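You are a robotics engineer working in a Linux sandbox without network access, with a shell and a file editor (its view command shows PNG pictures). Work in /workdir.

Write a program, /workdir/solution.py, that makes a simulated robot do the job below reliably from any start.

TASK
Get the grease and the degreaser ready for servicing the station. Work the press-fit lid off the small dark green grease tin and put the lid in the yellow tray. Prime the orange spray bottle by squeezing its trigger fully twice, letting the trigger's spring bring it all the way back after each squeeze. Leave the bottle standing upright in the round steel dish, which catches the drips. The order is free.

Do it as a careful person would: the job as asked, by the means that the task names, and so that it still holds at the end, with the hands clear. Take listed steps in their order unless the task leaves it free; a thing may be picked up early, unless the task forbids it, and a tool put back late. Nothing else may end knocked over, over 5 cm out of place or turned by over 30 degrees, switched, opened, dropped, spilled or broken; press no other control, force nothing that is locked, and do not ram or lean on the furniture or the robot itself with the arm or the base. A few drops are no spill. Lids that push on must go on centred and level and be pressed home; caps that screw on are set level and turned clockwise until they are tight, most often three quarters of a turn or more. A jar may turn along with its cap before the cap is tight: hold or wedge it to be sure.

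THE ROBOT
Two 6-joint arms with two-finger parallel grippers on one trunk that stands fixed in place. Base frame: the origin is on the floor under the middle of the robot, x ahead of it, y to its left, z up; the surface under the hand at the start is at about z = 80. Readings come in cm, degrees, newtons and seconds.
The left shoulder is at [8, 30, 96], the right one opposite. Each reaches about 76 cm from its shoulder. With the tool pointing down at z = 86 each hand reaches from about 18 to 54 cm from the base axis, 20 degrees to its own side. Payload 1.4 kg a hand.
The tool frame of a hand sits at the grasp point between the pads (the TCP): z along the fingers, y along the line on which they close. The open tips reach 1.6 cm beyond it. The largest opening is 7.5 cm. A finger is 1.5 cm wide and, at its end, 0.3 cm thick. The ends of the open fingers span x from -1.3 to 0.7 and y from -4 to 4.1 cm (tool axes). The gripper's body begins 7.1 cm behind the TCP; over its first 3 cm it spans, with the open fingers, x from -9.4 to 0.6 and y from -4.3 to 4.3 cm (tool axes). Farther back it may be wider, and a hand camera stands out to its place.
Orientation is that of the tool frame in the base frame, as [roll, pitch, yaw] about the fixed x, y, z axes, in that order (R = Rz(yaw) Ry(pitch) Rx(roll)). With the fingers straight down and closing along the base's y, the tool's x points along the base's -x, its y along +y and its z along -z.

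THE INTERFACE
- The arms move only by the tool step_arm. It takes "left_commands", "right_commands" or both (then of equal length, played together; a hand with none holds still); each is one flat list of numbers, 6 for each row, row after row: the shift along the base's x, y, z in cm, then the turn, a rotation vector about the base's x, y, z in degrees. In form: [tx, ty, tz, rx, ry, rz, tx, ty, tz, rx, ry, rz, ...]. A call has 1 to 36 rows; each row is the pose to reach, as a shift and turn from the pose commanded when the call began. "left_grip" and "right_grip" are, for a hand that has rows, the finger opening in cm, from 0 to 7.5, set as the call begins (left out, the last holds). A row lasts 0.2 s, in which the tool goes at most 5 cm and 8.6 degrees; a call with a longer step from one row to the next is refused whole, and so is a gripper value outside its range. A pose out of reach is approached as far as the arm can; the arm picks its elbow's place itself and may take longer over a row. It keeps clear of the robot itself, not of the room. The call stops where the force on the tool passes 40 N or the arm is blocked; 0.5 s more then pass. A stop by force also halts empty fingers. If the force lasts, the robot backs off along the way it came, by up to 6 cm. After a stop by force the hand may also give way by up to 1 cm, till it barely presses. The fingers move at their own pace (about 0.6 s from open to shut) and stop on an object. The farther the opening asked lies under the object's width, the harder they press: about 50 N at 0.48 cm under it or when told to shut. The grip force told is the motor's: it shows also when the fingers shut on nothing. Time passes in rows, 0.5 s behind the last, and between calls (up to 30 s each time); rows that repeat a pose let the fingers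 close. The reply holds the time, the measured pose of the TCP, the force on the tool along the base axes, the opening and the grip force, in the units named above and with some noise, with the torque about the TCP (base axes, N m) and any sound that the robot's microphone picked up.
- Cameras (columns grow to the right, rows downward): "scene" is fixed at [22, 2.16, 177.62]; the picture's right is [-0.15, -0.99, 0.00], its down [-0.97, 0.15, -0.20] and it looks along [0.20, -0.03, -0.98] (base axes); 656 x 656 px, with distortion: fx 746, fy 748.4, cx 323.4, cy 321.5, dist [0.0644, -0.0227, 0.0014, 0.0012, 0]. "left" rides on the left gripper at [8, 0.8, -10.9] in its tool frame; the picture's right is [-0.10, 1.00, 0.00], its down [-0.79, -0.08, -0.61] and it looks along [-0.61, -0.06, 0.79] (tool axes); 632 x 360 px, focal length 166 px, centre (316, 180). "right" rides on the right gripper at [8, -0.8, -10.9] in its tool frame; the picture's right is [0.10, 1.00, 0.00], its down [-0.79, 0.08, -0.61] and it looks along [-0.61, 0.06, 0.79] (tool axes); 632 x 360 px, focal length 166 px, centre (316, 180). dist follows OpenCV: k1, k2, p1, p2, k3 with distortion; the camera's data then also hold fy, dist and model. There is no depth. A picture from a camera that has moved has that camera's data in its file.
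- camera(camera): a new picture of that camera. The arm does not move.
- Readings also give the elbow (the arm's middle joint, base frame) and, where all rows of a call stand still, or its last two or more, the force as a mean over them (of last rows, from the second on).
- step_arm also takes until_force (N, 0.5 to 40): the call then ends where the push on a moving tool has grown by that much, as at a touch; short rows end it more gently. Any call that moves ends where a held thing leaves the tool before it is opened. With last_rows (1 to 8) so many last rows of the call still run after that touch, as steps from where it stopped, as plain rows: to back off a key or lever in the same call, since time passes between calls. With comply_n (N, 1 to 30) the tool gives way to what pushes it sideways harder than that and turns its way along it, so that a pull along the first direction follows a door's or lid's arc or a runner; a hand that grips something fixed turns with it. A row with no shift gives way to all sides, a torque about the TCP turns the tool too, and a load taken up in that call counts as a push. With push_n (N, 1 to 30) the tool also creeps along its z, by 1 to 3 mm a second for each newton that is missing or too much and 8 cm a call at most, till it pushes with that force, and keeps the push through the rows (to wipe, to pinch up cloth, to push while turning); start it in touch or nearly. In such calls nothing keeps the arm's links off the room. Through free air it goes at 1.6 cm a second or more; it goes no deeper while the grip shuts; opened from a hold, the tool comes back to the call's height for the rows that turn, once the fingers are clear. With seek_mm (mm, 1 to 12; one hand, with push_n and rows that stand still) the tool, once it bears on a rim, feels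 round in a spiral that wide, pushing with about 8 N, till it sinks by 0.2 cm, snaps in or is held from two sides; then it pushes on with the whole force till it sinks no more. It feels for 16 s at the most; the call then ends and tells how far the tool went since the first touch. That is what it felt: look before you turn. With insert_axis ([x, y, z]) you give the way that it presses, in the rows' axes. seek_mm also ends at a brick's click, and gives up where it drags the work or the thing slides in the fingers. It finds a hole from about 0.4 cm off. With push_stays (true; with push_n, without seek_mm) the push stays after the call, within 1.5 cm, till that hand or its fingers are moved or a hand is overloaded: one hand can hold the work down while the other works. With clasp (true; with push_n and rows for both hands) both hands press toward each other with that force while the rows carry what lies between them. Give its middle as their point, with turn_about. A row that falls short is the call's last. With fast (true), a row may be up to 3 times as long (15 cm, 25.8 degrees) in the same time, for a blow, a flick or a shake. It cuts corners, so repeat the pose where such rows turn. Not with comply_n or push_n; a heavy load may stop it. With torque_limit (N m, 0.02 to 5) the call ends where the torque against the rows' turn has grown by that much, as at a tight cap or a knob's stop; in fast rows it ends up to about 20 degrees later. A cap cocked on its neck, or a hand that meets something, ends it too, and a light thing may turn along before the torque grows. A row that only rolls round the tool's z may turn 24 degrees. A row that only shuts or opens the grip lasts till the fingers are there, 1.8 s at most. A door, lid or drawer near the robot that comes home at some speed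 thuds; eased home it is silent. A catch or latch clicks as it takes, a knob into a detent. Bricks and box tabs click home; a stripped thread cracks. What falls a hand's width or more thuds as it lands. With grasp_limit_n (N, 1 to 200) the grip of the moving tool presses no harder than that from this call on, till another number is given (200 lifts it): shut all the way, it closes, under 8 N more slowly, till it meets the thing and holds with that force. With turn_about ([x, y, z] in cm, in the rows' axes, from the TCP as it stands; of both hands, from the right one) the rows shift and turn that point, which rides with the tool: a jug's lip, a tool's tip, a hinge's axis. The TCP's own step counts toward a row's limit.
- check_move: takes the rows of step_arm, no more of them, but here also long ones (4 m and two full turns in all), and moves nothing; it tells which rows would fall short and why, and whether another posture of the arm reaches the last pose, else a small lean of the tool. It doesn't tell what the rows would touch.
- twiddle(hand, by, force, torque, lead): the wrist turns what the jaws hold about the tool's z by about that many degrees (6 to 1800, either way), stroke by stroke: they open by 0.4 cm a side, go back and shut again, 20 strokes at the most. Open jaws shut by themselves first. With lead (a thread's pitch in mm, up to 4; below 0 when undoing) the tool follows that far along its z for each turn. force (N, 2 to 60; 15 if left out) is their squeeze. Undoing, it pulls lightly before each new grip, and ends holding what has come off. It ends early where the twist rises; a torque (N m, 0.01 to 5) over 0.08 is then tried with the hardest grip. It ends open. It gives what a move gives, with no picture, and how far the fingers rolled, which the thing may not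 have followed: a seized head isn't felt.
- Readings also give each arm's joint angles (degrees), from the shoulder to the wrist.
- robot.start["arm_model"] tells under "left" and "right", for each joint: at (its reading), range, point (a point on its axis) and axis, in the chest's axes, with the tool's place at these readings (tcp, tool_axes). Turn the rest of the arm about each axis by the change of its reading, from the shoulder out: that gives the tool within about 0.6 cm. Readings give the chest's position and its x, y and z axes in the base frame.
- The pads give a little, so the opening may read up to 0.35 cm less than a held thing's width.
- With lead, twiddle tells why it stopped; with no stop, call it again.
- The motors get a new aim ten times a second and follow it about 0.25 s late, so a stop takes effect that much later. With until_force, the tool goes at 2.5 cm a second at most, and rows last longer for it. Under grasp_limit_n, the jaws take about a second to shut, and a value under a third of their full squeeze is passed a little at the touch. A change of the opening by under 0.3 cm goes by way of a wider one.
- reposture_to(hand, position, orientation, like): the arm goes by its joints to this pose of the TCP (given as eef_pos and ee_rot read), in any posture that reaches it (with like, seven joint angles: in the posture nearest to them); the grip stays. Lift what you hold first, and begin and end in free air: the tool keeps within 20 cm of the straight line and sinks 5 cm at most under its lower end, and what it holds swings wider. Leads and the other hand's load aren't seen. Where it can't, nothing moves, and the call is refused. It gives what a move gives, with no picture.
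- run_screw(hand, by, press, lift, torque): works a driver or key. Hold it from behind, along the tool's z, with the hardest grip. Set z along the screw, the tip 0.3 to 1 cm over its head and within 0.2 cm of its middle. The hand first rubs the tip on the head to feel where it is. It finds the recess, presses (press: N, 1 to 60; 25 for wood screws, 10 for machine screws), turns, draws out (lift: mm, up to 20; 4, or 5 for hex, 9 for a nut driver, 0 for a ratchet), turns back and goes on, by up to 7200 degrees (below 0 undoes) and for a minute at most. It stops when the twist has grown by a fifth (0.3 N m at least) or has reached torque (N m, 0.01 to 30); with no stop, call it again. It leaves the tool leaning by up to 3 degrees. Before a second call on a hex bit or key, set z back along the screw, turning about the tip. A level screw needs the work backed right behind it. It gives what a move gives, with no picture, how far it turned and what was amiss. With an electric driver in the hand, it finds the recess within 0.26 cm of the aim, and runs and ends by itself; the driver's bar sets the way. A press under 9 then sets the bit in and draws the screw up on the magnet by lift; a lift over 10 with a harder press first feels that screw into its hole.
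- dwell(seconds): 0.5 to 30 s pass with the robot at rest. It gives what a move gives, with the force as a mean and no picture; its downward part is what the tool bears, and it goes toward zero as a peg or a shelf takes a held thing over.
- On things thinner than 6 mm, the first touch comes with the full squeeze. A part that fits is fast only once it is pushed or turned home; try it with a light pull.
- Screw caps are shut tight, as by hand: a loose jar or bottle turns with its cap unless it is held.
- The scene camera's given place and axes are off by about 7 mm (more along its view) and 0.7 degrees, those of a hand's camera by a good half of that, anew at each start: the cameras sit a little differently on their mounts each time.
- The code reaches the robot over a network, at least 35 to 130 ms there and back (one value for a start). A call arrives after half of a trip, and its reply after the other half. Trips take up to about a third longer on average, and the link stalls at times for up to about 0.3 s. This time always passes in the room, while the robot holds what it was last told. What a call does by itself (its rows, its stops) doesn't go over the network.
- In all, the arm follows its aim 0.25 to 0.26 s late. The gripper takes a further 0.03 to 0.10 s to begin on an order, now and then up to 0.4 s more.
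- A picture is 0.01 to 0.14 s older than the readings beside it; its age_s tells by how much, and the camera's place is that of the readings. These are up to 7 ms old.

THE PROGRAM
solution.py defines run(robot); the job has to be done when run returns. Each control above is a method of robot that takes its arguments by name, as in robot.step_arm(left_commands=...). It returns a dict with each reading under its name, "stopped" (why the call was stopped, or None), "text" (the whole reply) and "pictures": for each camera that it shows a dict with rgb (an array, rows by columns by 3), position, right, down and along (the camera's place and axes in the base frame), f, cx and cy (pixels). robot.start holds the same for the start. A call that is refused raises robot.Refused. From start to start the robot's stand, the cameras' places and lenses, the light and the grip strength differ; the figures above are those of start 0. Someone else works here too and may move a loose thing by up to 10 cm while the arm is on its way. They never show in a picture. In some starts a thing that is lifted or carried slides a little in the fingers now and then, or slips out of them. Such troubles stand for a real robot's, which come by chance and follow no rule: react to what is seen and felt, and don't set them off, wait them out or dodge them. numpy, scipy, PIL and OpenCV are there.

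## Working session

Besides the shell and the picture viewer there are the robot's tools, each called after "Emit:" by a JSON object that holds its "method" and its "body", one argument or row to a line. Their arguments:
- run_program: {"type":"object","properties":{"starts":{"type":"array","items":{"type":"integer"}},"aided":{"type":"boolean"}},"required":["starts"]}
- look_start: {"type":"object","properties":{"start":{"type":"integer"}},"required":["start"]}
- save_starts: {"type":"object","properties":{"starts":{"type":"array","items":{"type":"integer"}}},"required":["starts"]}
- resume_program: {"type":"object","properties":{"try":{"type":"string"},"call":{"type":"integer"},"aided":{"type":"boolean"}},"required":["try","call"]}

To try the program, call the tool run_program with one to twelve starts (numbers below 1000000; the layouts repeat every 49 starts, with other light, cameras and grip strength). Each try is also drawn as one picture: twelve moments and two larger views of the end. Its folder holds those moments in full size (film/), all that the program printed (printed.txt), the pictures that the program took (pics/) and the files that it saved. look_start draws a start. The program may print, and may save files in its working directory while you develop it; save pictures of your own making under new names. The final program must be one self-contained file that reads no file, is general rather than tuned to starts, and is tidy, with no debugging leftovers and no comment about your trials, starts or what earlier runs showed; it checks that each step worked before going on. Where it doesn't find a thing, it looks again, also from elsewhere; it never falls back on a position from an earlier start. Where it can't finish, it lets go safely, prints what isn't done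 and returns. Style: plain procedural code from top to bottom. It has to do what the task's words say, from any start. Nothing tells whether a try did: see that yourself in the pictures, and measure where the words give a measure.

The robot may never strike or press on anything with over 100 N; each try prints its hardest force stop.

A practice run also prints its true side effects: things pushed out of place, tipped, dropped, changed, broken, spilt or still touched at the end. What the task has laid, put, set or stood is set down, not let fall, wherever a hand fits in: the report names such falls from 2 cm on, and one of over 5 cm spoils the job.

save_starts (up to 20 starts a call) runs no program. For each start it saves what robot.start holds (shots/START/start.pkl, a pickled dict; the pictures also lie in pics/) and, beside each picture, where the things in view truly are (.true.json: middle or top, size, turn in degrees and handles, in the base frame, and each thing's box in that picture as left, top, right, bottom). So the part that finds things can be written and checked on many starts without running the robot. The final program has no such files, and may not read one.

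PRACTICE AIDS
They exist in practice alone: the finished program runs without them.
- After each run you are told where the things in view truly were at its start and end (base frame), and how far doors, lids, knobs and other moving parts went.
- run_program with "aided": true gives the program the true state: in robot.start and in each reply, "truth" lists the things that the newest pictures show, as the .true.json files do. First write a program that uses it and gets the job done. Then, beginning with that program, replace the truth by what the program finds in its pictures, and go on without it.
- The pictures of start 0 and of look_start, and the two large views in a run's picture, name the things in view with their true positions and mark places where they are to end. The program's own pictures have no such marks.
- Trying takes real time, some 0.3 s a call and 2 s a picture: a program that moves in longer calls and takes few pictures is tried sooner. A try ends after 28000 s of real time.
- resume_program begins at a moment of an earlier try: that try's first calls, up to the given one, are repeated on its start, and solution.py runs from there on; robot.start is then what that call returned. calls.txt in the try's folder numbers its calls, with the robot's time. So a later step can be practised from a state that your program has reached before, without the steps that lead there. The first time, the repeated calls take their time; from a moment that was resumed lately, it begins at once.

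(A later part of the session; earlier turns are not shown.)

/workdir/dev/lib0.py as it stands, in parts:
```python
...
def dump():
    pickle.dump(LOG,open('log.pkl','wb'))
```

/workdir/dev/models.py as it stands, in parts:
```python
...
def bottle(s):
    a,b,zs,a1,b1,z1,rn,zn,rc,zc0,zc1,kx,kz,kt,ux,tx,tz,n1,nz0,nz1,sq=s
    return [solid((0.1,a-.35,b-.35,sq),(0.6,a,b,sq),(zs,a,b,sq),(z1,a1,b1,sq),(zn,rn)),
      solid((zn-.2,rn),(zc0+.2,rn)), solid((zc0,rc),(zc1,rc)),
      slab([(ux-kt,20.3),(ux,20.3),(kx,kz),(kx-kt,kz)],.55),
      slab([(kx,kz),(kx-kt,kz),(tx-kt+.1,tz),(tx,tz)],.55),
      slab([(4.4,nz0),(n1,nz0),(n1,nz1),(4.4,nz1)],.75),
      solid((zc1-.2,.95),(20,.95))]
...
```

View /workdir/z.png

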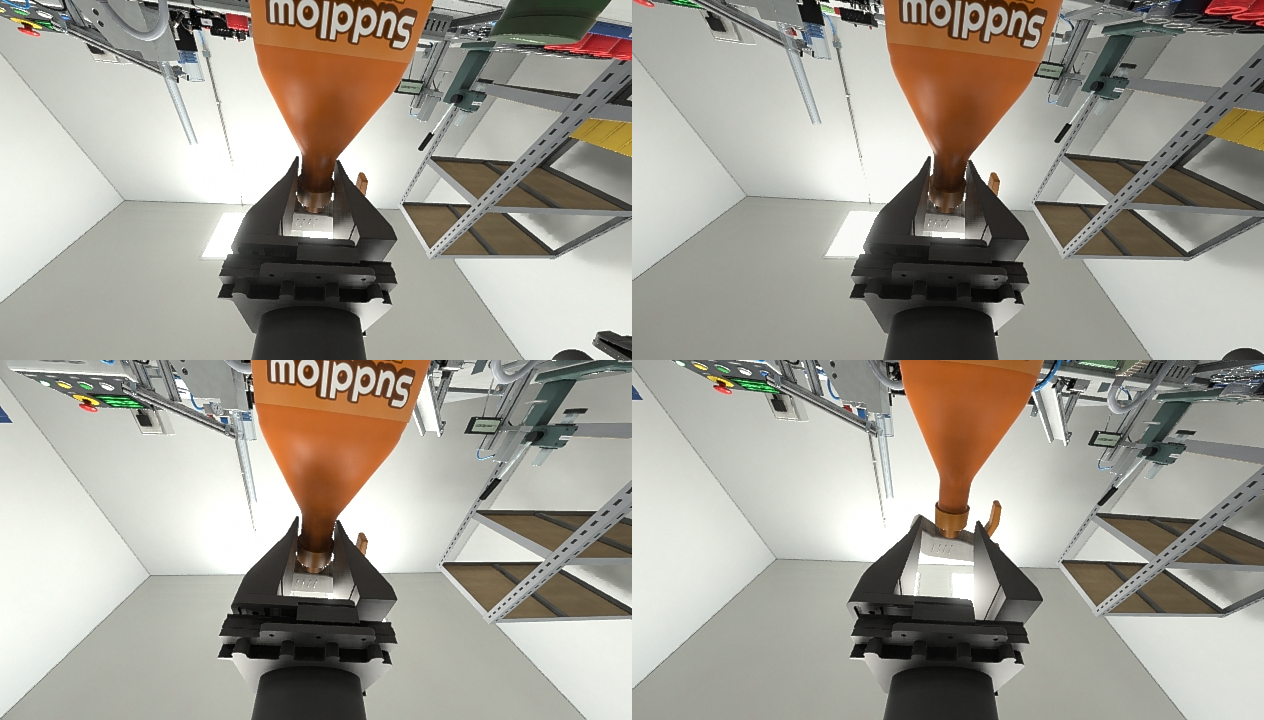

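View /workdir/z2.png

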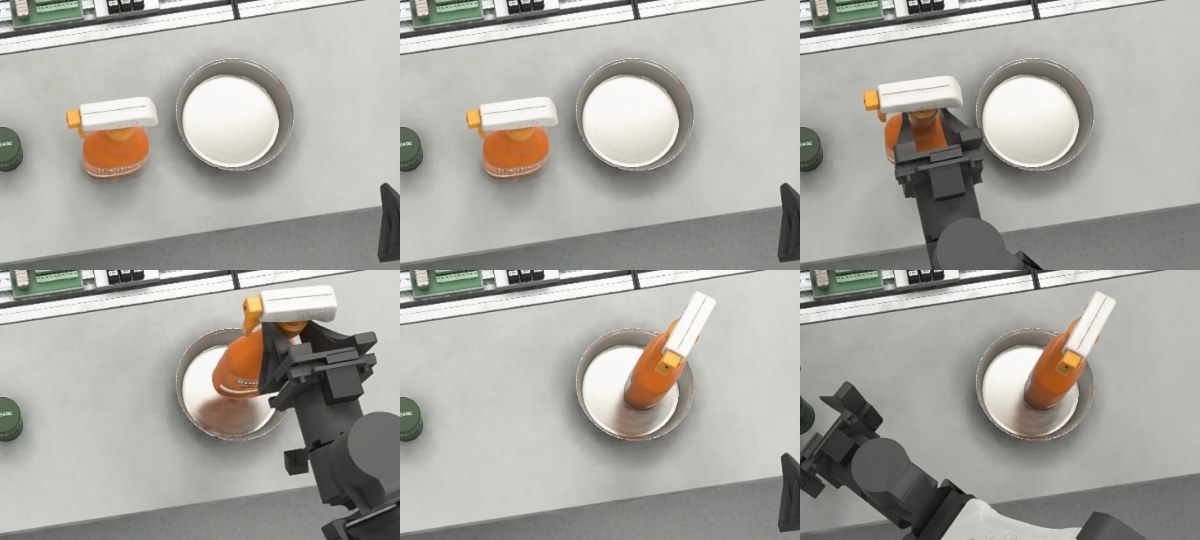

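```bash
cd /workdir/dev; cat > a_vision.py <<'E'
"""Prime the spray bottle in the steel dish, and put the grease tin's lid in the yellow tray.

The scene camera finds things roughly. Each hand then closes in by its own camera, fitting a model of
the thing to the picture. Lengths are in cm and angles in degrees; a pose is a place and a 3 x 3 turn.
"""
import cv2
import numpy as np
from scipy.optimize import least_squares
from scipy.spatial.transform import Rotation

BENCH = 80.0
UP = np.array([0.0, 0.0, 1.0])


# Shapes

def turn(vector):
    return Rotation.from_rotvec(np.asarray(vector, float), degrees=True).as_matrix()


def ring(z, radius, other=None, squareness=2.0):
    angle = np.linspace(0, 2 * np.pi, 32, endpoint=False)
    c, s = np.cos(angle), np.sin(angle)
    size = (np.abs(c) ** squareness + np.abs(s) ** squareness) ** (-1 / squareness)
    return np.c_[radius * c * size, (other or radius) * s * size, np.full(32, z)]


def solid(*rings):
    return np.vstack([ring(*sizes) for sizes in rings])


def slab(profile, half_width):
    return np.array([[x, y, z] for x, z in profile for y in (-half_width, half_width)], float)


def grid(half, step):
    axes = [np.arange(-int(size / step), int(size / step) + 1) * step for size in half]
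    return np.stack(np.meshgrid(*axes, indexing="ij"), -1).reshape(-1, len(half))


# Each model is a list of convex parts, with its origin under its middle. The bottle sprays along its x.
BOTTLE = [solid((0.1, 3.8, 2.25, 2.55), (0.6, 4.11, 2.6, 2.55), (7.8, 4.11, 2.6, 2.55),
                (8.65, 3.88, 2.35, 2.55), (14.0, 1.31)),
          solid((13.8, 1.31), (16.6, 1.31)),
          solid((16.4, 1.6), (18.25, 1.6)),
          solid((18.0, 0.95), (20.0, 0.95)),
          slab([(4.4, 20.77), (5.75, 20.77), (5.75, 22.16), (4.4, 22.16)], 0.75),
          slab([(3.2, 20.3), (3.9, 20.3), (4.65, 17.45), (3.95, 17.45)], 0.55),
          slab([(4.65, 17.45), (3.95, 17.45), (3.73, 15.55), (4.33, 15.55)], 0.55)]
WHITE_HEAD = [slab([(-1.5, 19.8), (1.3, 19.8), (4.4, 20.5), (4.4, 22.5), (-1.5, 22.5)], 1.2),
              slab([(-1.5, 19.8), (-1.5, 22.5), (-2.8, 22), (-3.9, 19.2), (-3.2, 18.9)], 1.2)]
LID_SEAT = 4.3
LID = [solid((0, 2.35), (0.9, 2.35))]
OPEN_TIN = [solid((0, 2.25), (5, 2.25))]
TIN = OPEN_TIN + [LID[0] + LID_SEAT * UP]
TRAY = [slab([(-5.6, 0), (5.6, 0), (5.6, 1.2), (-5.6, 1.2)], 5.6)]
TRAY_FLOOR, DISH_FLOOR, DISH_RIM = 0.2, 1.4, 4.2


# Pictures

def project(cam, points):
    rel = np.asarray(points, float) - cam["position"]
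    depth = np.maximum(rel @ cam["along"], 0.5)
    x, y = rel @ cam["right"] / depth, rel @ cam["down"] / depth
    if "dist" in cam:
        k1, k2, p1, p2, k3 = cam["dist"]
        r2 = np.minimum(x * x + y * y, 1.0)
        gain = 1 + r2 * (k1 + r2 * (k2 + r2 * k3))
        x, y = (x * gain + 2 * p1 * x * y + p2 * (r2 + 2 * x * x),
                y * gain + 2 * p2 * x * y + p1 * (r2 + 2 * y * y))
    return np.stack([x * cam["f"] + cam["cx"] - 0.5, y * cam.get("fy", cam["f"]) + cam["cy"] - 0.5], -1)


def on_level(cam, pixel, z):
    """The point at height z that a pixel shows."""
    point = np.array([45.0, 0.0, z])
    for _ in range(8):
        at = project(cam, point + np.array([[0, 0, 0], [1, 0, 0], [0, 1, 0]]))
        point[:2] += np.clip(np.linalg.lstsq((at[1:] - at[0]).T, pixel - at[0], rcond=None)[0], -25, 25)
    return point


def sample(image, pixels):
    return cv2.remap(image, pixels[..., 0].astype("f4"), pixels[..., 1].astype("f4"), cv2.INTER_LINEAR)


def blur(image, sigma):
    return cv2.GaussianBlur(image.astype("f4"), (0, 0), sigma)


def colour_mask(cam, name):
    rgb = blur(cam["rgb"], 0.7)
    grey = rgb[::4, ::4].reshape(-1, 3)
    grey = grey[(grey.min(1) > 0.7 * grey.max(1)) & (grey.max(1) < 245) & (grey.max(1) > 40)]
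    rgb /= np.median(grey / grey.mean(1, keepdims=True), axis=0)
    hue, saturation, value = cv2.split(cv2.cvtColor(rgb / 255, cv2.COLOR_RGB2HSV))
    if name == "orange":
        return (hue > 10) & (hue < 41) & (saturation > (0.2 if "dist" in cam else 0.4)) & (value > 0.2)
    if name == "yellow":
        return (hue > 41) & (hue < 65) & (saturation > 0.4) & (value > 0.2)
    return (hue > 80) & (hue < 165) & (saturation * value > 0.018) & (saturation > 0.06)


def mask_edges(cam, mask, pixels, normals, reach):
    """Distance along each normal to the nearest place where the mask ends (NaN where it does not)."""
    steps = np.arange(-reach - 2, reach + 2.01, 0.5)
    inside = sample(mask.astype("f4"), pixels[:, None] + steps[:, None] * normals[:, None]) > 0.5
    ends = inside[:, 3:-5] & inside[:, 1:-7] & ~inside[:, 4:-4] & ~inside[:, 7:-1]
    middles = steps[3:-5] + 0.25
    fine = middles[np.argmin(np.where(ends, np.abs(middles), 99), 1), None] + np.arange(-2.25, 2.3, 0.5)
    colours = sample(cam["rgb"].astype("f4"), pixels[:, None] + fine[..., None] * normals[:, None])
    change = np.linalg.norm(np.diff(colours, axis=1), axis=2) ** 2 + 1e-6
    return np.where(ends.any(1), (change * (fine[:, 1:] - 0.25)).sum(1) / change.sum(1), np.nan)


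def dark_edges(light, pixels, normals, reach):
    """Distance along each normal to a sharp edge nearby, by preference from dark to light (NaN if none)."""
    steps = np.arange(-reach - 1, reach + 1.01, 0.5)
    track, beside = pixels[:, None] + steps[:, None] * normals[:, None], normals[:, None, ::-1] * [1, -1]
    colours = sum(sample(light, track + offset * beside) for offset in (-1.5, 0, 1.5)) / 3
    rise = colours[:, 2:] - colours[:, :-2]
    change = np.linalg.norm(rise, axis=2) * np.where(rise.sum(2) > 0, 1, 0.3)
    before, at, after, steps = change[:, :-2], change[:, 1:-1], change[:, 2:], steps[2:-2]
    worth = ((at >= before) & (at > after) & (at > 0.05)) * np.sqrt(at) * np.exp(-(steps / reach) ** 2)
    best = np.arange(len(pixels)), worth.argmax(1)
    fine = 0.25 * (after - before)[best] / np.maximum((2 * at - before - after)[best], 1e-6)
    return np.where(worth[best] > 0, steps[best[1]] + fine, np.nan)


def hull_of(cam, points):
    return cv2.convexHull(project(cam, points).astype("f4"))[:, 0]


def depth_inside(hull, pixels):
    """How far each pixel lies inside a convex outline (below zero outside)."""
    edge = np.roll(hull, -1, 0) - hull
    inward = np.c_[-edge[:, 1], edge[:, 0]] / (np.linalg.norm(edge, axis=1, keepdims=True) + 1e-9)
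    return ((pixels[:, None] - hull) * inward).sum(2).min(1)


def outline(cam, parts, place, rot, covers=()):
    """Model points on the outline of the parts that no cover hides, their pixels and outward normals."""
    hulls = [hull_of(cam, part @ rot.T + place) for part in parts]
    covers = [hull_of(cam, cover) for cover in covers]
    height, width = cam["rgb"].shape[:2]
    found = []
    for k, part in enumerate(parts):
        pixels = project(cam, part @ rot.T + place)
        order = cv2.convexHull(pixels.astype("f4"), returnPoints=False)[:, 0]
        after = np.roll(order, -1)
        edge = pixels[after] - pixels[order]
        length = np.linalg.norm(edge, axis=1) + 1e-9
        way = np.r_[0, np.cumsum(length)]
        marks = np.linspace(0, way[-1], int(np.clip(way[-1] / 2, 8, 2000)), endpoint=False)
        side = np.searchsorted(way, marks, "right") - 1
        share = ((marks - way[side]) / length[side])[:, None]
        points = part[order[side]] * (1 - share) + part[after[side]] * share
        normals = np.c_[edge[side, 1], -edge[side, 0]] / length[side, None]
        rows = np.c_[points, project(cam, points @ rot.T + place), normals]
        rows = rows[(rows[:, 3:5] > 3).all(1) & (rows[:, 3:5] < [width - 4, height - 4]).all(1)]
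        rows = rows[::1 + len(rows) // 130]
        for hull in hulls[:k] + hulls[k + 1:]:
            rows = rows[depth_inside(hull, rows[:, 3:5] + 0.7 * rows[:, 5:]) < 0]
        for hull in covers:
            rows = rows[depth_inside(hull, rows[:, 3:5]) < -2]
        found.append(rows)
    found = np.vstack(found)
    return found[:, :3], found[:, 3:5], found[:, 5:]


def can_outline(cam, parts, place, rot, covers):
    """The outline of a cylinder, and the near rim of the end that is in view."""
    points, pixels, normals = outline(cam, parts, place, rot, covers)
    eye = (cam["position"] - place) @ rot[:, 2]
    hull = hull_of(cam, np.vstack(parts) @ rot.T + place)
    for end, outward in ((parts[0][:32], -1), (parts[-1][-32:], 1)):
        if outward * (eye - end[0, 2]) > 0:
            rim, at, out = outline(cam, [end], place, rot, covers)
            near = depth_inside(hull, at) > 1.5
            points, pixels, normals = np.r_[points, rim[near]], np.r_[pixels, at[near]], np.r_[normals, -out[near]]
    return points, pixels, normals


def search(cam, image, trace, place, rot, half, step, across=0.5):
    """Try a grid of shifts; gives the score and the place where the image drops most across the outline."""
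    points, _, normals = trace(place, rot)
    if len(points) < 12:
        return 0.0, place
    pick = np.linspace(0, len(points) - 1, 90).astype(int)
    points = points[pick] @ rot.T + place
    out = across * normals[pick] @ np.array([cam["right"], cam["down"]])
    soft = blur(image, 0.35 * step * cam["f"] / max((points.mean(0) - cam["position"]) @ cam["along"], 5))
    shifts = grid(half, step)[:, None]
    drop = sample(soft, project(cam, points - out + shifts)) - sample(soft, project(cam, points + out + shifts))
    score = np.clip(drop, -1, 1).mean(1)
    return score.max(), place + shifts[score.argmax(), 0]


def fit_outline(cam, trace, measure, place, rot, middle, lean, reaches, first_turn):
    """Shift a model and turn it about its middle till it lies on the edges; gives the share that fits and its pose."""
    def moved(change):
        turned = turn(change[3:]) @ rot
        return place + change[:3] + middle * (rot - turned)[:, 2], turned

    def misfit(change, points, normals, edges, soft):
        at, turned = moved(change)
        gaps = ((project(cam, points @ turned.T + at) - edges) * normals).sum(1)
        return np.r_[soft * np.sign(gaps) * np.sqrt(np.log1p((gaps / soft) ** 2)),
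                     change[:3] / 2, 1.5 * change[3:] / lean]

    change = np.r_[0, 0, 0, first_turn].astype(float)
    for reach in reaches:
        points, pixels, normals = trace(*moved(change))
        offsets = measure(pixels, normals, reach) if len(points) else np.zeros(0)
        hit = np.isfinite(offsets)
        if hit.sum() < 12:
            return 0.0, place, rot
        edges = pixels + normals * offsets[:, None]
        result = least_squares(misfit, change, x_scale=[1, 1, 1, 5, 5, 5], max_nfev=15,
                               args=(points[hit], normals[hit], edges[hit], reach / 4))
        change = result.x
    return np.exp(-(result.fun[:-6] / 0.7) ** 2).sum() / len(hit), *moved(change)


def fit_coloured(cam, colour, parts, place, rot, half, covers, own=(), yaws=(0,)):
    """Fit a model to a patch of colour near its expected pose; own parts of another colour hide it."""
    mask = colour_mask(cam, colour)

    def trace(at, turned):
        return outline(cam, parts, at, turned, covers + [part @ turned.T + at for part in own])

    def measure(pixels, normals, reach):
        return mask_edges(cam, mask, pixels, normals, reach)

    _, place = search(cam, mask, trace, place, rot, half, 0.5)
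    middle, fits = np.vstack(parts)[:, 2].mean(), []
    for yaw in yaws:
        fit = 0.0, place, rot @ turn(yaw * UP)
        for _ in range(3):
            fit = fit_outline(cam, trace, measure, *fit[1:], middle, 5, (12, 8, 5, 3, 2), np.zeros(3))
        fits.append(fit)
    return max(fits, key=lambda fit: fit[0])


def fit_can(cam, parts, place, rot, half, lean, covers):
    """Fit the dark tin or its lid by edges, because its faces lose their colour when seen at a slant."""
    light = np.log(blur(cam["rgb"], 0.6) + 20)
    likeness = 0.5 * colour_mask(cam, "green") - light[..., 1] / 0.7

    def trace(at, turned):
        return can_outline(cam, parts, at, turned, covers)

    def measure(pixels, normals, reach):
        return dark_edges(light, pixels, normals, reach)

    _, place = search(cam, likeness, trace, place, rot, half, 0.5, 0.35)
    _, place = search(cam, likeness, trace, place, rot, (1, 1, 1), 0.25, 0.18)
    fits = [fit_outline(cam, trace, measure, place, rot, parts[0][:, 2].mean(), lean, (5, 3, 2, 2),
                        way * lean * cam["right"]) for way in (0, -1.4, 1.4)]
    return max(fits, key=lambda fit: fit[0])


def find_coloured(cam, colour, parts, yaws, own=()):
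    """All patches of a colour that look like the model standing on the bench, as (score, place, yaw)."""
    mask = cv2.morphologyEx(colour_mask(cam, colour).astype("u1"), cv2.MORPH_CLOSE, np.ones((5, 5), "u1"))

    def trace(at, turned):
        return outline(cam, parts, at, turned, [part @ turned.T + at for part in own])

    def best_of(place, angles, half, step):
        return max((search(cam, mask, trace, place, turn(yaw * UP), (half, half, 0), step) + (yaw,) for yaw in angles),
                   key=lambda find: find[0])

    finds = []
    _, _, stats, middles = cv2.connectedComponentsWithStats(mask)
    for area, middle in zip(stats[1:, 4], middles[1:]):
        place = on_level(cam, middle, BENCH + parts[0][:, 2].mean())
        place[2] = BENCH
        size = cv2.contourArea(hull_of(cam, parts[0] + place))
        if 0.3 * size < area < 2.5 * size and 25 < place[0] < 75 and abs(place[1]) < 48:
            _, place, yaw = best_of(place, yaws, 3, 0.6)
            finds.append(best_of(place, [yaw] if len(yaws) == 1 else yaw + np.arange(-10, 11, 2), 0.8, 0.2))
    return finds


def find_dish(cam, near, within):
    """The place whose rim and floor circles run best along the picture's edges, as (score, place, yaw)."""
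    x, y = np.meshgrid(20 + np.arange(256) / 4, -56 + np.arange(448) / 4, indexing="ij")
    dx, dy = np.mgrid[-34:35, -34:35] / 4
    radius, angle = np.hypot(dx, dy), 2 * np.arctan2(dy, dx)
    grey = np.log(cam["rgb"].mean(2) + 20)
    fine, score = blur(grey - blur(grey, 3), 0.6), 0
    for height, size in ((DISH_RIM, 7.4), (0.2, 6.2)):
        view = sample(fine, project(cam, np.stack([x, y, np.full_like(x, BENCH + height)], -1)))
        gx, gy = cv2.Sobel(view, -1, 0, 1) / 8, cv2.Sobel(view, -1, 1, 0) / 8
        xx, yy, xy = (blur(product, 0.8) for product in (gx * gx, gy * gy, gx * gy))
        band = np.exp(-((radius - size) / 0.2) ** 2)
        for field, wave in ((xx - yy, np.cos(angle)), (2 * xy, np.sin(angle))):
            score += cv2.filter2D(field / (xx + yy + 0.02 ** 2), -1, band * wave / band.sum()) / 2
    score *= np.hypot(x - near[0], y - near[1]) < within
    best = np.unravel_index(score.argmax(), score.shape)
    return score[best], np.array([x[best], y[best], BENCH]), 0.0
E
cat > b_arm.py <<'E'


# Arms and hand cameras

import pickle #DBG
np.set_printoptions(precision=2,suppress=True,linewidth=200) #DBG
LOG=[] #DBG
def show(h,tag=''): #DBG
    r=now; print(f"{tag:10s}",h[0],'t',r['time_s'],'p',r[h+'_eef_pos'],'F',r[h+'_force'],'w',r[h+'_gripper_width'],r[h+'_grip_force'],'q',np.round(np.array(r[h+'_joint angles'])[[0,1,3,4,5,6]]).astype(int).tolist(),r['stopped'] or '',[l for l in r['text'].split('\n') if not l.startswith(('left_','right_','chest','time_s')) and 'joints allow' not in l] or '') #DBG
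def truth(name): #DBG
    for x in now.get('truth') or []: #DBG
        if x['name']==name: return [x.get(k) for k in('centre','yaw','tilt','now') if k in x] #DBG
    return '' #DBG
now = {}      # the latest readings
aims = {}     # each hand's commanded pose
mounts = {}   # each hand camera's place and axes in its tool frame


class Trouble(Exception):
    """A step did not work."""


def pose(hand):
    return (np.array(now[hand + "_eef_pos"], float),
            Rotation.from_euler("xyz", now[hand + "_ee_rot"], degrees=True).as_matrix())


def opening(hand):
    return now[hand + "_gripper_width"]


def holds(hand):
    return opening(hand) > 0.5 and now[hand + "_grip_force"] > 10


def facing(heading, tilt):
    """Tool axes with the fingers swung up from straight down by tilt, towards heading, closing level."""
    return turn([0, 0, heading]) @ turn([0, -tilt, 0]) @ np.diag([-1.0, 1.0, -1.0])


def spin_between(old, new):
    return Rotation.from_matrix(new @ old.T).as_rotvec(degrees=True)


def shift(robot, hand, by, spin=(0, 0, 0), pace=3.5, rest=0, width=None, **options):
    """Shift and turn the commanded pose at pace cm a row, then stand still for rest rows."""
    count = max(np.linalg.norm(by) / pace, np.linalg.norm(spin) / min(7, 3 * pace))
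    count = int(np.clip(np.ceil(count), 1, 36 - rest))
    rows = np.minimum(np.arange(1, count + rest + 1) / count, 1)[:, None] * np.r_[by, spin]
    options[hand + "_commands"] = rows.ravel().tolist()
    if width is not None:
        options[hand + "_grip"] = float(width)
    now.update(robot.step_arm(**options))
    if 'reach' in now['text'] or 'heard' in now['text'] or now['stopped']: show(hand,'note') #DBG
    if now["stopped"]:
        aims[hand] = pose(hand)
        raise Trouble(f"the {hand} arm was stopped: {now['stopped']}")
    aims[hand] = aims[hand][0] + by, turn(spin) @ aims[hand][1]


def move(robot, hand, place, rot, **options):
    here, turned = pose(hand)
    shift(robot, hand, place - here, spin_between(turned, rot), **options)


def settle(robot, hand, place, rot, within=0.15, **options):
    """Move, then make up for what friction and sag have left."""
    for _ in range(4):
        move(robot, hand, place, rot, **options)
        if np.linalg.norm(pose(hand)[0] - place) < within:
            break
    if np.linalg.norm(pose(hand)[0] - place) > within+.3: print('   settle',hand,pose(hand)[0]-place,spin_between(pose(hand)[1],rot)) #DBG


def lag(hand):
    """How far the commanded pose lies from the measured one, as a shift and a turn."""
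    place, rot = pose(hand)
    return np.r_[aims[hand][0] - place, spin_between(rot, aims[hand][1])]


def grip(robot, hand, width, force=200, rest=0):
    shift(robot, hand, np.zeros(3), width=width, grasp_limit_n=force, rest=rest)


def withdraw(robot, hand, by):
    """Draw the fingers straight back, at first in short corrected steps so that the wrist does not lag."""
    place, rot = pose(hand)
    for back in (0.6, 1.3, 2.1, 3, 4, by):
        move(robot, hand, place - back * rot[:, 2], rot, pace=2)


def in_hand(hand, place, rot):
    """The hold on a thing: its pose in the tool frame."""
    here, turned = pose(hand)
    return turned.T @ (place - here), turned.T @ rot


def carried(hand, hold):
    here, turned = pose(hand)
    return here + turned @ hold[0], turned @ hold[1]


def pose_for(hold, place, rot):
    """The pose of the tool that brings a held thing to this pose."""
    turned = rot @ hold[1].T
    return place - turned @ hold[0], turned


def blades(hand):
    """The two fingers as convex bodies in the base frame."""
    place, rot = pose(hand)
    corners = np.array([[0.6, 0, 1.6], [-0.7, 0, 1.6], [0.6, 0.25, 1.6], [0.6, 0, -6.5], [0.6, 2.6, -5],
                        [-7, 0, -6.5], [-7, 2.6, -6.5]]) + [0, opening(hand) / 2, 0]
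    return [corners * [1, side, 1] @ rot.T + place for side in (-1, 1)]


def finger_edges(width):
    """Points on the fingers' outline in the tool frame, with the directions along it and out of it."""
    lines = [((0.6, 0.32, 1.2), (0.6, 0.70, -0.92), 10, 1), ((0.6, 0.80, -1.25), (0.6, 2.21, -4.6), 14, 1),
             ((-0.84, 0.03, 1.41), (-2.1, 0.01, -0.3), 7, -1), ((-2.44, 0.03, -0.7), (-4.14, 0.13, -2.7), 7, -1)]
    rows = []
    for side in (-1, 1):
        for first, last, count, way in lines:
            first, last = (np.array([x, side * (width / 2 + y), z]) for x, y, z in (first, last))
            rows += [[point, last - first, [0, side * way, 0]] for point in np.linspace(first, last, count)]
        rows += [[[0.6, side * (width / 2 + y), 1.6], [0, 1, 0], [0, 0, 1]] for y in (0.06, 0.1, 0.14)]
    return np.array(rows).transpose(1, 0, 2)


def calibrate(hand, picture):
    """Find from the fingers' outline where the hand's camera sits on its mount; tells whether that worked."""
    place, rot = pose(hand)
    cam = dict(picture, position=rot.T @ (picture["position"] - place),
               **{axis: rot.T @ picture[axis] for axis in ("right", "down", "along")})
    value = blur(cam["rgb"], 0.7).max(2)
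    dark = value < 1.5 * np.median(value[280:320, 270:360]) + 12
    points, along, out = finger_edges(opening(hand))
    pixels = project(cam, points)
    normals = (project(cam, points + 0.01 * along) - pixels)[:, ::-1] * [1, -1]
    outward = np.sign((normals * (project(cam, points + 0.1 * out) - pixels)).sum(1))
    normals *= (outward / np.linalg.norm(normals, axis=1))[:, None]
    shifts = grid((1.4, 1.4, 1.4), 0.15)
    tried, soft = project(cam, points + shifts[:, None]), blur(dark, 1)
    error = shifts[(sample(soft, tried - 2 * normals) - sample(soft, tried + 2 * normals)).mean(1).argmax()]
    for reach in (3, 2):
        pixels = project(cam, points + error)
        offsets = mask_edges(cam, dark, pixels, normals, reach)
        hit, edges = np.isfinite(offsets), pixels + normals * offsets[:, None]
        error = least_squares(lambda e: np.r_[((project(cam, points + e) - edges) * normals).sum(1)[hit], e / 2],
                              error, loss="cauchy", f_scale=0.5).x
    mounts[hand] = dict(cam, position=cam["position"] - error)
    print('calib',hand,error,'%.2f'%hit.mean()) #DBG
    return hit.mean() > 0.7


def look(robot, name):
    reply = robot.camera(camera=name)
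    cam = reply["pictures"][name]
    if 'truth' in reply: now['truth']=reply['truth'] #DBG
    if name != "scene":
        (place, rot), mount = pose(name), mounts[name]
        cam = dict(cam, position=place + rot @ mount["position"],
                   **{axis: rot @ mount[axis] for axis in ("right", "down", "along")})
    LOG.append((name,{k:v for k,v in cam.items() if k!='rgb'},{k:v for k,v in now.items() if k not in('pictures','arm_model')},cam['rgb'])) #DBG
    return cam
E
cat > c_main.py <<'E'


# Finding things

SHOULDER = {"left": np.array([6.0, 30.0, 0.0]), "right": np.array([6.0, -30.0, 0.0])}
PARK = {"left": ([31, 34, 99], facing(0, 25)), "right": ([33, -34, 100], facing(0, 80))}
LOOKOUT = {"left": ([30, 14, 104], facing(-15, 10)), "right": ([27, -18, 106], facing(10, 10))}


def bearing(hand, place):
    return np.degrees(np.arctan2(*(place - SHOULDER[hand])[1::-1]))


def distance(hand, place):
    return np.linalg.norm((place - SHOULDER[hand])[:2])


def find(cam, thing, near=(45, 0), within=99):
    """The pose of a thing on the bench, or None."""
    if thing == "bottle":
        finds, least = find_coloured(cam, "orange", BOTTLE, range(0, 360, 15), WHITE_HEAD), 0.55
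    elif thing == "tray":
        finds, least = find_coloured(cam, "yellow", TRAY, range(-45, 45, 15)), 0.3
    elif thing == "dish":
        finds, least = [find_dish(cam, near, within)], 0.3
    else:
        finds, least = find_coloured(cam, "green", LID if thing == "lid" else TIN, [0]), 0.6
    print(f'find#{len(LOG)-1}',thing,*['%.2f %s %s'%f for f in finds],truth({'bottle':'degreaser bottle','tin':'grease tin','lid':'grease tin lid','tray':'reject tray','dish':'steel parts dish'}[thing])) #DBG
    finds = [found for found in finds if found[0] > least and np.linalg.norm(found[1][:2] - near[:2]) < within]
    if not finds:
        return None
    _, place, yaw = max(finds, key=lambda found: found[0])
    return place, turn(yaw * UP)


def survey(robot, thing, near=(45, 0), within=99):
    """Find a thing with the scene camera; failing that, look again, and then with a free hand's camera."""
    found = find(look(robot, "scene"), thing, near, within)
    if found is None and not (holds("left") or holds("right")):
        for hand in PARK:
            park(robot, hand)
        found = find(look(robot, "scene"), thing, near, within)
        for hand in LOOKOUT:
            if found is None:
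                settle(robot, hand, *LOOKOUT[hand], within=1)
                found = find(look(robot, hand), thing, near, within)
                park(robot, hand)
    if found is None:
        raise Trouble(f"the {thing} was not found")
    return found


def park(robot, hand):
    place, rot = pose(hand)
    if np.linalg.norm(place - PARK[hand][0]) > 3:
        if hand == "right" and place[1] > -28:
            move(robot, hand, [min(place[0], 30), place[1] - 3, max(place[2], 99)], rot)
        move(robot, hand, *PARK[hand])


def checked(hand, thing, fit, least=0.45):
    share, place, rot = fit
    p,r=pose(hand); LOG[-1][1]['fit']=({'bottle':BOTTLE,'tray':TRAY,'tin':TIN,'open tin':OPEN_TIN,'lid':LID}[thing],place,rot) #DBG
    print(f'see#{len(LOG)-1} t',now['time_s'],hand[0],thing,place,rot[:2,2]*57,'%.0f'%np.degrees(np.arctan2(rot[1,0],rot[0,0])),'| %.2f'%share,'tip',rot.T@(p+1.6*r[:,2]-place),'w',opening(hand),*[truth(n) for n in {'bottle':['degreaser bottle','degreaser bottle trigger'],'tin':['grease tin'],'open tin':['grease tin'],'lid':['grease tin lid'],'tray':['reject tray']}[thing]]) #DBG
    if share < least:
        raise Trouble(f"the {hand} camera did not find the {thing} where it was expected")
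    return place, rot


def see_bottle(robot, place, rot, half=(1.5, 1.5, 1.5)):
    cam = look(robot, "right")
    return checked("right", "bottle",
                   fit_coloured(cam, "orange", BOTTLE, place, rot, half, blades("right"), WHITE_HEAD, (0, -12, 12)))


def see_tray(robot, place, rot, half):
    return checked("left", "tray", fit_coloured(look(robot, "left"), "yellow", TRAY, place, rot, half, blades("left")))


def see_can(robot, hand, thing, place, rot, half=1.0, lean=2):
    parts = {"tin": TIN, "open tin": OPEN_TIN, "lid": LID}[thing]
    return checked(hand, thing, fit_can(look(robot, hand), parts, place, rot, [half] * 3, lean, blades(hand)), 0.55)


# The bottle

COLLAR = 0.0, 15.5, 1.15    # a grasp: how far to the nozzle's side, how high, and the tips how far past the middle
TRIGGER = 1.5, 15.1, 0.85


def bottle_grasp(place, rot, grasp, back):
    along, height, depth = grasp
    way = rot[:, 1] * np.sign(rot[:, 1] @ (place - SHOULDER["right"]))
    return (place + along * rot[:, 0] + height * rot[:, 2] - (1.6 - depth + back) * way,
            np.c_[-rot[:, 2], np.cross(rot[:, 2], way), way])


def reach_bottle(robot, place, rot, grasp, width):
    """Bring the open fingers round the bottle's neck in stages, checking by camera at each."""
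    for back, within in ((4, 0.8), (2.4, 0.3), (1.1, 0.3), (0, 0.3)):
        if back > 2:
            tool = bottle_grasp(place, rot, grasp, back)[1]
        for _ in range(4):
            settle(robot, "right", bottle_grasp(place, rot, grasp, back)[0], tool, pace=0.6 + back / 2, width=width)
            place, rot = see_bottle(robot, place, rot)
            miss = (bottle_grasp(place, rot, grasp, back)[0] - pose("right")[0]) @ tool
            if np.linalg.norm(miss * [0.8, 1, 0.5]) < within:
                break
    return place, rot


def centre_on_bottle(robot, place, rot, grasp):
    """Shift the open fingers sideways till neither of them touches the bottle."""
    for _ in range(4):
        place, rot = see_bottle(robot, place, rot)
        here, tool = pose("right")
        miss = (bottle_grasp(place, rot, grasp, 0)[0] - here) @ tool[:, 1]
        if abs(miss) < 0.25:
            break
        shift(robot, "right", miss * tool[:, 1], pace=0.4)
    return place, rot


def carry_bottle(robot, hold, place, rot, within, pace):
    """Carry the bottle to a pose; gives the hold anew, in case it has slid."""
    for _ in range(3):
        settle(robot, "right", *pose_for(hold, place, rot), within=within, pace=pace)
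        expected = carried("right", hold)
        seen = see_bottle(robot, *expected)
        hold = in_hand("right", *seen)
        if np.linalg.norm(seen[0] - expected[0]) < 0.6:
            break
    return hold


def set_bottle_down(robot, hold, goal, rot, unloaded):
    """Lower the bottle, hand its weight over before the fingers open, and draw back."""
    hold = carry_bottle(robot, hold, goal + UP, rot, 0.3, 0.8)
    load = lag("right") - unloaded
    shift(robot, "right", (goal - carried("right", hold)[0]) * UP - load[:3], -load[3:], pace=0.5)
    place, rot = see_bottle(robot, *carried("right", hold))
    for width in (3.6, 4.1, 4.7):
        grip(robot, "right", width)
    place, rot = centre_on_bottle(robot, place, rot, COLLAR)
    withdraw(robot, "right", 5)
    return see_bottle(robot, place, rot)


def approach_bottle(robot):
    """Gives the bottle's place as the scene camera sees it and its pose as the right hand does."""
    spot, rot = survey(robot, "bottle")
    for _ in range(3):
        move(robot, "right", *bottle_grasp(spot, rot, COLLAR, 11))
        before, (spot, rot) = spot, survey(robot, "bottle")
        if np.linalg.norm(spot - before) < 1:
            break
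    return spot, *see_bottle(robot, spot, rot, (4, 4, 3))


def stand_bottle_in_dish(robot):
    dish, _ = survey(robot, "dish")
    spot, place, rot = approach_bottle(robot)
    place, rot = reach_bottle(robot, place, rot, COLLAR, 4.7)
    grip(robot, "right", 0, 40, rest=5)
    show('right','grip') #DBG
    if not 2.3 < opening("right") < 3.7:
        raise Trouble("the fingers missed the bottle's collar")
    place, rot = see_bottle(robot, place, rot)
    hold, unloaded = in_hand("right", place, rot), lag("right")
    for height in (1.5, 3):
        move(robot, "right", *pose_for(hold, place + height * UP, rot), pace=1)
    hold = carry_bottle(robot, hold, place + 6.5 * UP, rot, 0.5, 1)
    dish, _ = survey(robot, "dish", dish, 13)
    for _ in range(3):
        goal = place + dish - spot
        hold = carry_bottle(robot, hold, goal + 6.5 * UP, rot, 0.5, 1.5)
        before, (dish, _) = dish, survey(robot, "dish", dish, 13)
        if np.linalg.norm(dish - before) < 1.2:
            break
    return set_bottle_down(robot, hold, goal + DISH_FLOOR * UP, rot, unloaded)


def prime_bottle(robot, place, rot):
    place, rot = reach_bottle(robot, place, rot, TRIGGER, 7.5)
    for k in range(2):
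        grip(robot, "right", 6.7)
        shift(robot, "right", -0.5 * rot[:, 0], pace=0.1, rest=3, width=0, grasp_limit_n=30)
        show('right','squeeze') #DBG
        see_bottle(robot, place, rot) #DBG
        for width in (5.7, 6.2, 6.8, 7.5):
            shift(robot, "right", 0.2 * rot[:, 0], width=width, grasp_limit_n=200)
        place, rot = centre_on_bottle(robot, place, rot, TRIGGER)
    withdraw(robot, "right", 10)
    see_bottle(robot, place, rot)


# The tin

def can_grasp(place, rot, grasp, back=0):
    """A grasp is a heading and a tilt in the can's frame, the tips' height, and how far they pass the axis."""
    heading, tilt, height, depth = grasp
    tool = rot @ facing(heading, tilt)
    return place + height * rot[:, 2] - (1.6 - depth + back) * tool[:, 2], tool


def take_can(robot, hand, thing, place, rot, grasp, width):
    """Close in on the tin or the lid by camera and grip it; gives its pose."""
    settle(robot, hand, *can_grasp(place, rot, grasp, 7.5), within=1, width=width)
    place, rot = see_can(robot, hand, thing, place, rot, 3.5, 5)
    for back, within in ((4.5, 0.6), (2, 0.35), (0, 0.3)):
        for _ in range(4):
            settle(robot, hand, *can_grasp(place, rot, grasp, back), pace=1)
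            place, rot = see_can(robot, hand, thing, place, rot)
            if np.linalg.norm(can_grasp(place, rot, grasp, back)[0] - pose(hand)[0]) < within:
                break
    grip(robot, hand, 0, 40, rest=5)
    show(hand,'grip') #DBG
    if not 4.0 < opening(hand) < 4.9:
        raise Trouble(f"the {hand} fingers missed the {thing}")
    return see_can(robot, hand, thing, place, rot)


def carry_tin(robot, thing, hold, place, rot):
    """Carry the tin to a pose in the left hand; gives the hold anew, in case it has slid."""
    for _ in range(3):
        settle(robot, "left", *pose_for(hold, place, rot), within=0.4, pace=1.5)
        expected = carried("left", hold)
        seen = see_can(robot, "left", thing, *expected, 2, 4)
        hold = in_hand("left", *seen)
        if np.linalg.norm(seen[0] - expected[0]) < 0.6:
            break
    return hold


def meeting_pose(home, obstacles):
    """A pose near the tin's home that both arms reach, leaning so that the right camera clears the bench."""
    def cost(place):
        excess = [distance("left", place) - 52, distance("right", place) - 64]
        excess += [27 - (place - obstacle)[1] for obstacle in obstacles]
        return np.linalg.norm(place - home) + 5 * np.maximum(excess, 0).sum()

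    place = min(home + grid((14, 14, 0), 1), key=cost)
    rot = turn((bearing("right", place) + 8) * UP) @ turn([0, 30, 0]) @ turn(-90 * UP) @ turn([0, -14, 0])
    return place + 6.8 * UP, rot


def open_tin(robot):
    tray, tray_rot = survey(robot, "tray")
    dish, _ = survey(robot, "dish")
    spot, _ = survey(robot, "tin")
    tilt = np.clip(25 + 2.5 * (distance("left", spot) - 56), 25, 50)
    home = take_can(robot, "left", "tin", spot, turn(bearing("left", spot) * UP), (0, tilt, 4.0, 0), 7.5)
    hold = in_hand("left", *home)
    move(robot, "left", *pose_for(hold, home[0] + 3 * UP, home[1]), pace=1)
    hold = carry_tin(robot, "tin", hold, *meeting_pose(home[0], [dish]))
    place, rot = carried("left", hold)
    move(robot, "right", [30, -14, 98], facing(45, 70))
    held = take_can(robot, "right", "tin", place, rot, (90, 97, 1.4, 0.7), 7.5)
    hold_right = in_hand("right", *held)
    look(robot,'scene') #DBG
    place, rot = see_can(robot, "left", "tin", *carried("left", hold), 1.5, 4)
    hold = in_hand("left", place, rot)
    grip(robot, "right", 0)
    grip(robot, "left", 0)
    for k in range(8):
        shift(robot, "left", 1.5 * rot[:, 2], pace=0.5)
        show('left','pull'); show('right'); look(robot,'left'); print(now['left_ee_rot'],now['right_ee_rot'],truth('grease tin'),truth('grease tin lid')) #DBG
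        gap = (carried("left", hold)[0] - carried("right", hold_right)[0] - place + held[0]) @ rot[:, 2]
        print('gap',gap) #DBG
        if gap > 3:
            break
    look(robot,'right'); look(robot,'scene') #DBG
    tray = tray + home[0] - spot
    tool = facing(bearing("left", tray), 25)
    move(robot, "left", tray + 9 * UP, tool, pace=2)
    tray, tray_rot = see_tray(robot, tray, tray_rot, (4, 4, 3))
    settle(robot, "left", tray + 4.5 * UP - 1.6 * tool[:, 2], tool, within=0.4)
    tray, tray_rot = see_tray(robot, tray, tray_rot, (1, 1, 1))
    settle(robot, "left", tray + 0.6 * UP - 1.6 * tool[:, 2], tool, pace=0.8)
    show('left','lid down'); look(robot,'left'); print(truth('grease tin lid')) #DBG
    grip(robot, "left", 5.8, rest=1)
    shift(robot, "left", 6 * UP, pace=1.5)
    look(robot,'left'); print(truth('grease tin lid')) #DBG
    shift(robot, "left", 8 * UP)
    there, turned = see_can(robot, "right", "open tin", *carried("right", hold_right), 1.5, 5)
    place, rot = there + place - held[0], turned @ held[1].T @ rot
    place, rot = take_can(robot, "left", "open tin", place, rot, (0, 25, 3.8, 0), 6.5)
    hold = in_hand("left", place, rot)
    grip(robot, "right", 7.5, rest=1)
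    withdraw(robot, "right", 9)
    park(robot, "right")
    hold = carry_tin(robot, "open tin", hold, home[0] + 2.5 * UP, home[1])
    settle(robot, "left", *pose_for(hold, home[0] - 0.1 * UP, home[1]), pace=0.5)
    show('left','tin down'); look(robot,'left'); print(truth('grease tin')) #DBG
    grip(robot, "left", 6.5, rest=1)
    withdraw(robot, "left", 8)
    park(robot, "left")
    look(robot,'scene') #DBG


def run(robot):
    now.update(robot.start)
    for hand in ("left", "right"):
        aims[hand] = pose(hand)
        calibrate(hand, robot.start["pictures"][hand])
    try:
        move(robot, "left", *PARK["left"])
        move(robot, "right", [33, -34, 99], facing(0, 15))
        move(robot, "right", *PARK["right"])
        prime_bottle(robot, *stand_bottle_in_dish(robot))
        park(robot, "right")
        open_tin(robot)
    except Trouble as why:
        print("Not done:", why)
        look(robot,'scene') #DBG
    finally: pickle.dump(LOG,open('log.pkl','wb')) #DBG
E
cat > t_off.py <<'E'
import sys,time; from ut import *
exec(open('a_vision.py').read()); exec(open('b_arm.py').read())
L=load('008')
for i,(n,c,r,rgb) in enumerate(L):
    if 'fit' not in c: continue
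    c=dict(c,rgb=rgb); now.update(r); parts,place,rot=c['fit']; t=time.time()
    if len(parts)>2: g,p,R=fit_coloured(c,'orange',BOTTLE,place+.4,rot,(1.5,)*3,blades(n),WHITE_HEAD,(0,-12,12))
    else: g,p,R=fit_can(c,TIN,place+.4,rot,(1.5,)*3,4,blades(n))
    print(i,'%.2f'%g,p-place,spin_between(rot,R),'%.1fs'%(time.time()-t))
S=pickle.load(open('/workdir/shots/0/start.pkl','rb')); now.update(S)
for h in('left','right'): calibrate(h,S['pictures'][h])
E
python3 t_off.py; cat a_vision.py b_arm.py c_main.py > ../solution.py
```

```text
2 0.85 [ 0.03 -0.   -0.03] [ 0.02 -0.39 -0.7 ] 0.9s
3 0.82 [-0.01  0.02 -0.02] [-0.02 -0.27 -2.64] 0.9s
4 0.83 [-0.04  0.03 -0.06] [ 0.14 -1.19 -6.05] 0.9s
5 0.75 [-0.   -0.01  0.01] [-0.01  0.22  0.72] 0.9s
6 0.69 [-0.06 -0.03  0.04] [-0.13  0.62  0.94] 1.1s
7 0.77 [-0.02 -0.04  0.03] [-0.08  0.62  2.34] 0.9s
8 0.81 [-0.03 -0.02  0.03] [-0.08  0.66  1.54] 0.9s
10 0.79 [ 0.02 -0.04  0.03] [0.15 0.27 3.51] 0.9s
12 0.78 [ 0.01  0.02 -0.02] [ 0.09 -0.39 -1.06] 0.9s
13 0.78 [ 0.01  0.02 -0.02] [-0.01 -0.42 -1.55] 0.9s
14 0.75 [-0.05  0.01  0.01] [-0.07  0.11 -1.08] 0.9s
15 0.70 [-0.01 -0.   -0.01] [ 0.03 -0.    0.44] 1.0s
16 0.82 [-0.04 -0.01 -0.01] [-0.02  0.13  0.1 ] 0.9s
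17 0.82 [-0.   -0.01  0.02] [-0.03  0.26  0.85] 0.8s
18 0.71 [-0. -0. -0.] [0.01 0.08 0.31] 1.0s
19 0.67 [-0.01 -0.    0.  ] [0.   0.06 0.25] 1.1s
20 0.76 [-0.    0.01  0.01] [0.02 0.12 0.27] 1.0s
21 0.68 [ 0.17  0.13 -0.07] [ 0.47 -1.46 -3.38] 1.5s
22 0.74 [ 0.04  0.04 -0.03] [ 0.19 -0.45 -1.05] 1.2s
23 0.72 [-0.1  -0.07  0.03] [-0.34  0.78  1.64] 1.0s
24 0.71 [ 0.05  0.06 -0.02] [ 0.29 -0.48 -1.22] 0.9s
25 0.72 [-0. -0.  0.] [-0.02  0.02  0.03] 1.0s
26 0.73 [ 0.01  0.07 -0.01] [ 0.2  -0.21 -2.14] 1.3s
27 0.71 [-0.02 -0.03  0.01] [-0.14  0.16  0.3 ] 0.9s
28 0.68 [-0.08 -0.2   0.05] [-1.18  0.83  3.  ] 0.9s
29 0.76 [-0.   -0.   -0.01] [ 0.03 -0.02 -0.15] 0.9s
31 0.90 [ 0.05 -0.01 -0.12] [ 1.44  2.99 -0.54] 0.2s
32 0.85 [-0.05  0.01 -0.02] [1.22 2.33 0.58] 0.2s
33 0.79 [-0.11  0.04  0.06] [0.86 1.98 1.21] 0.2s
34 0.82 [-0.2   0.13  0.24] [ 0.56 -0.17  0.22] 0.2s
35 0.81 [ 0.04 -0.06 -0.03] [ 0.19  0.21 -0.17] 0.3s
36 0.86 [-0.01 -0.11 -0.13] [-0.8  -0.5   0.42] 0.2s
37 0.80 [ 0.01 -0.33 -1.07] [-1.15 -0.92 -0.12] 0.2s
calib left [ 0.12  0.79 -0.34] 0.99
calib right [0.18 0.11 0.05] 0.96
```

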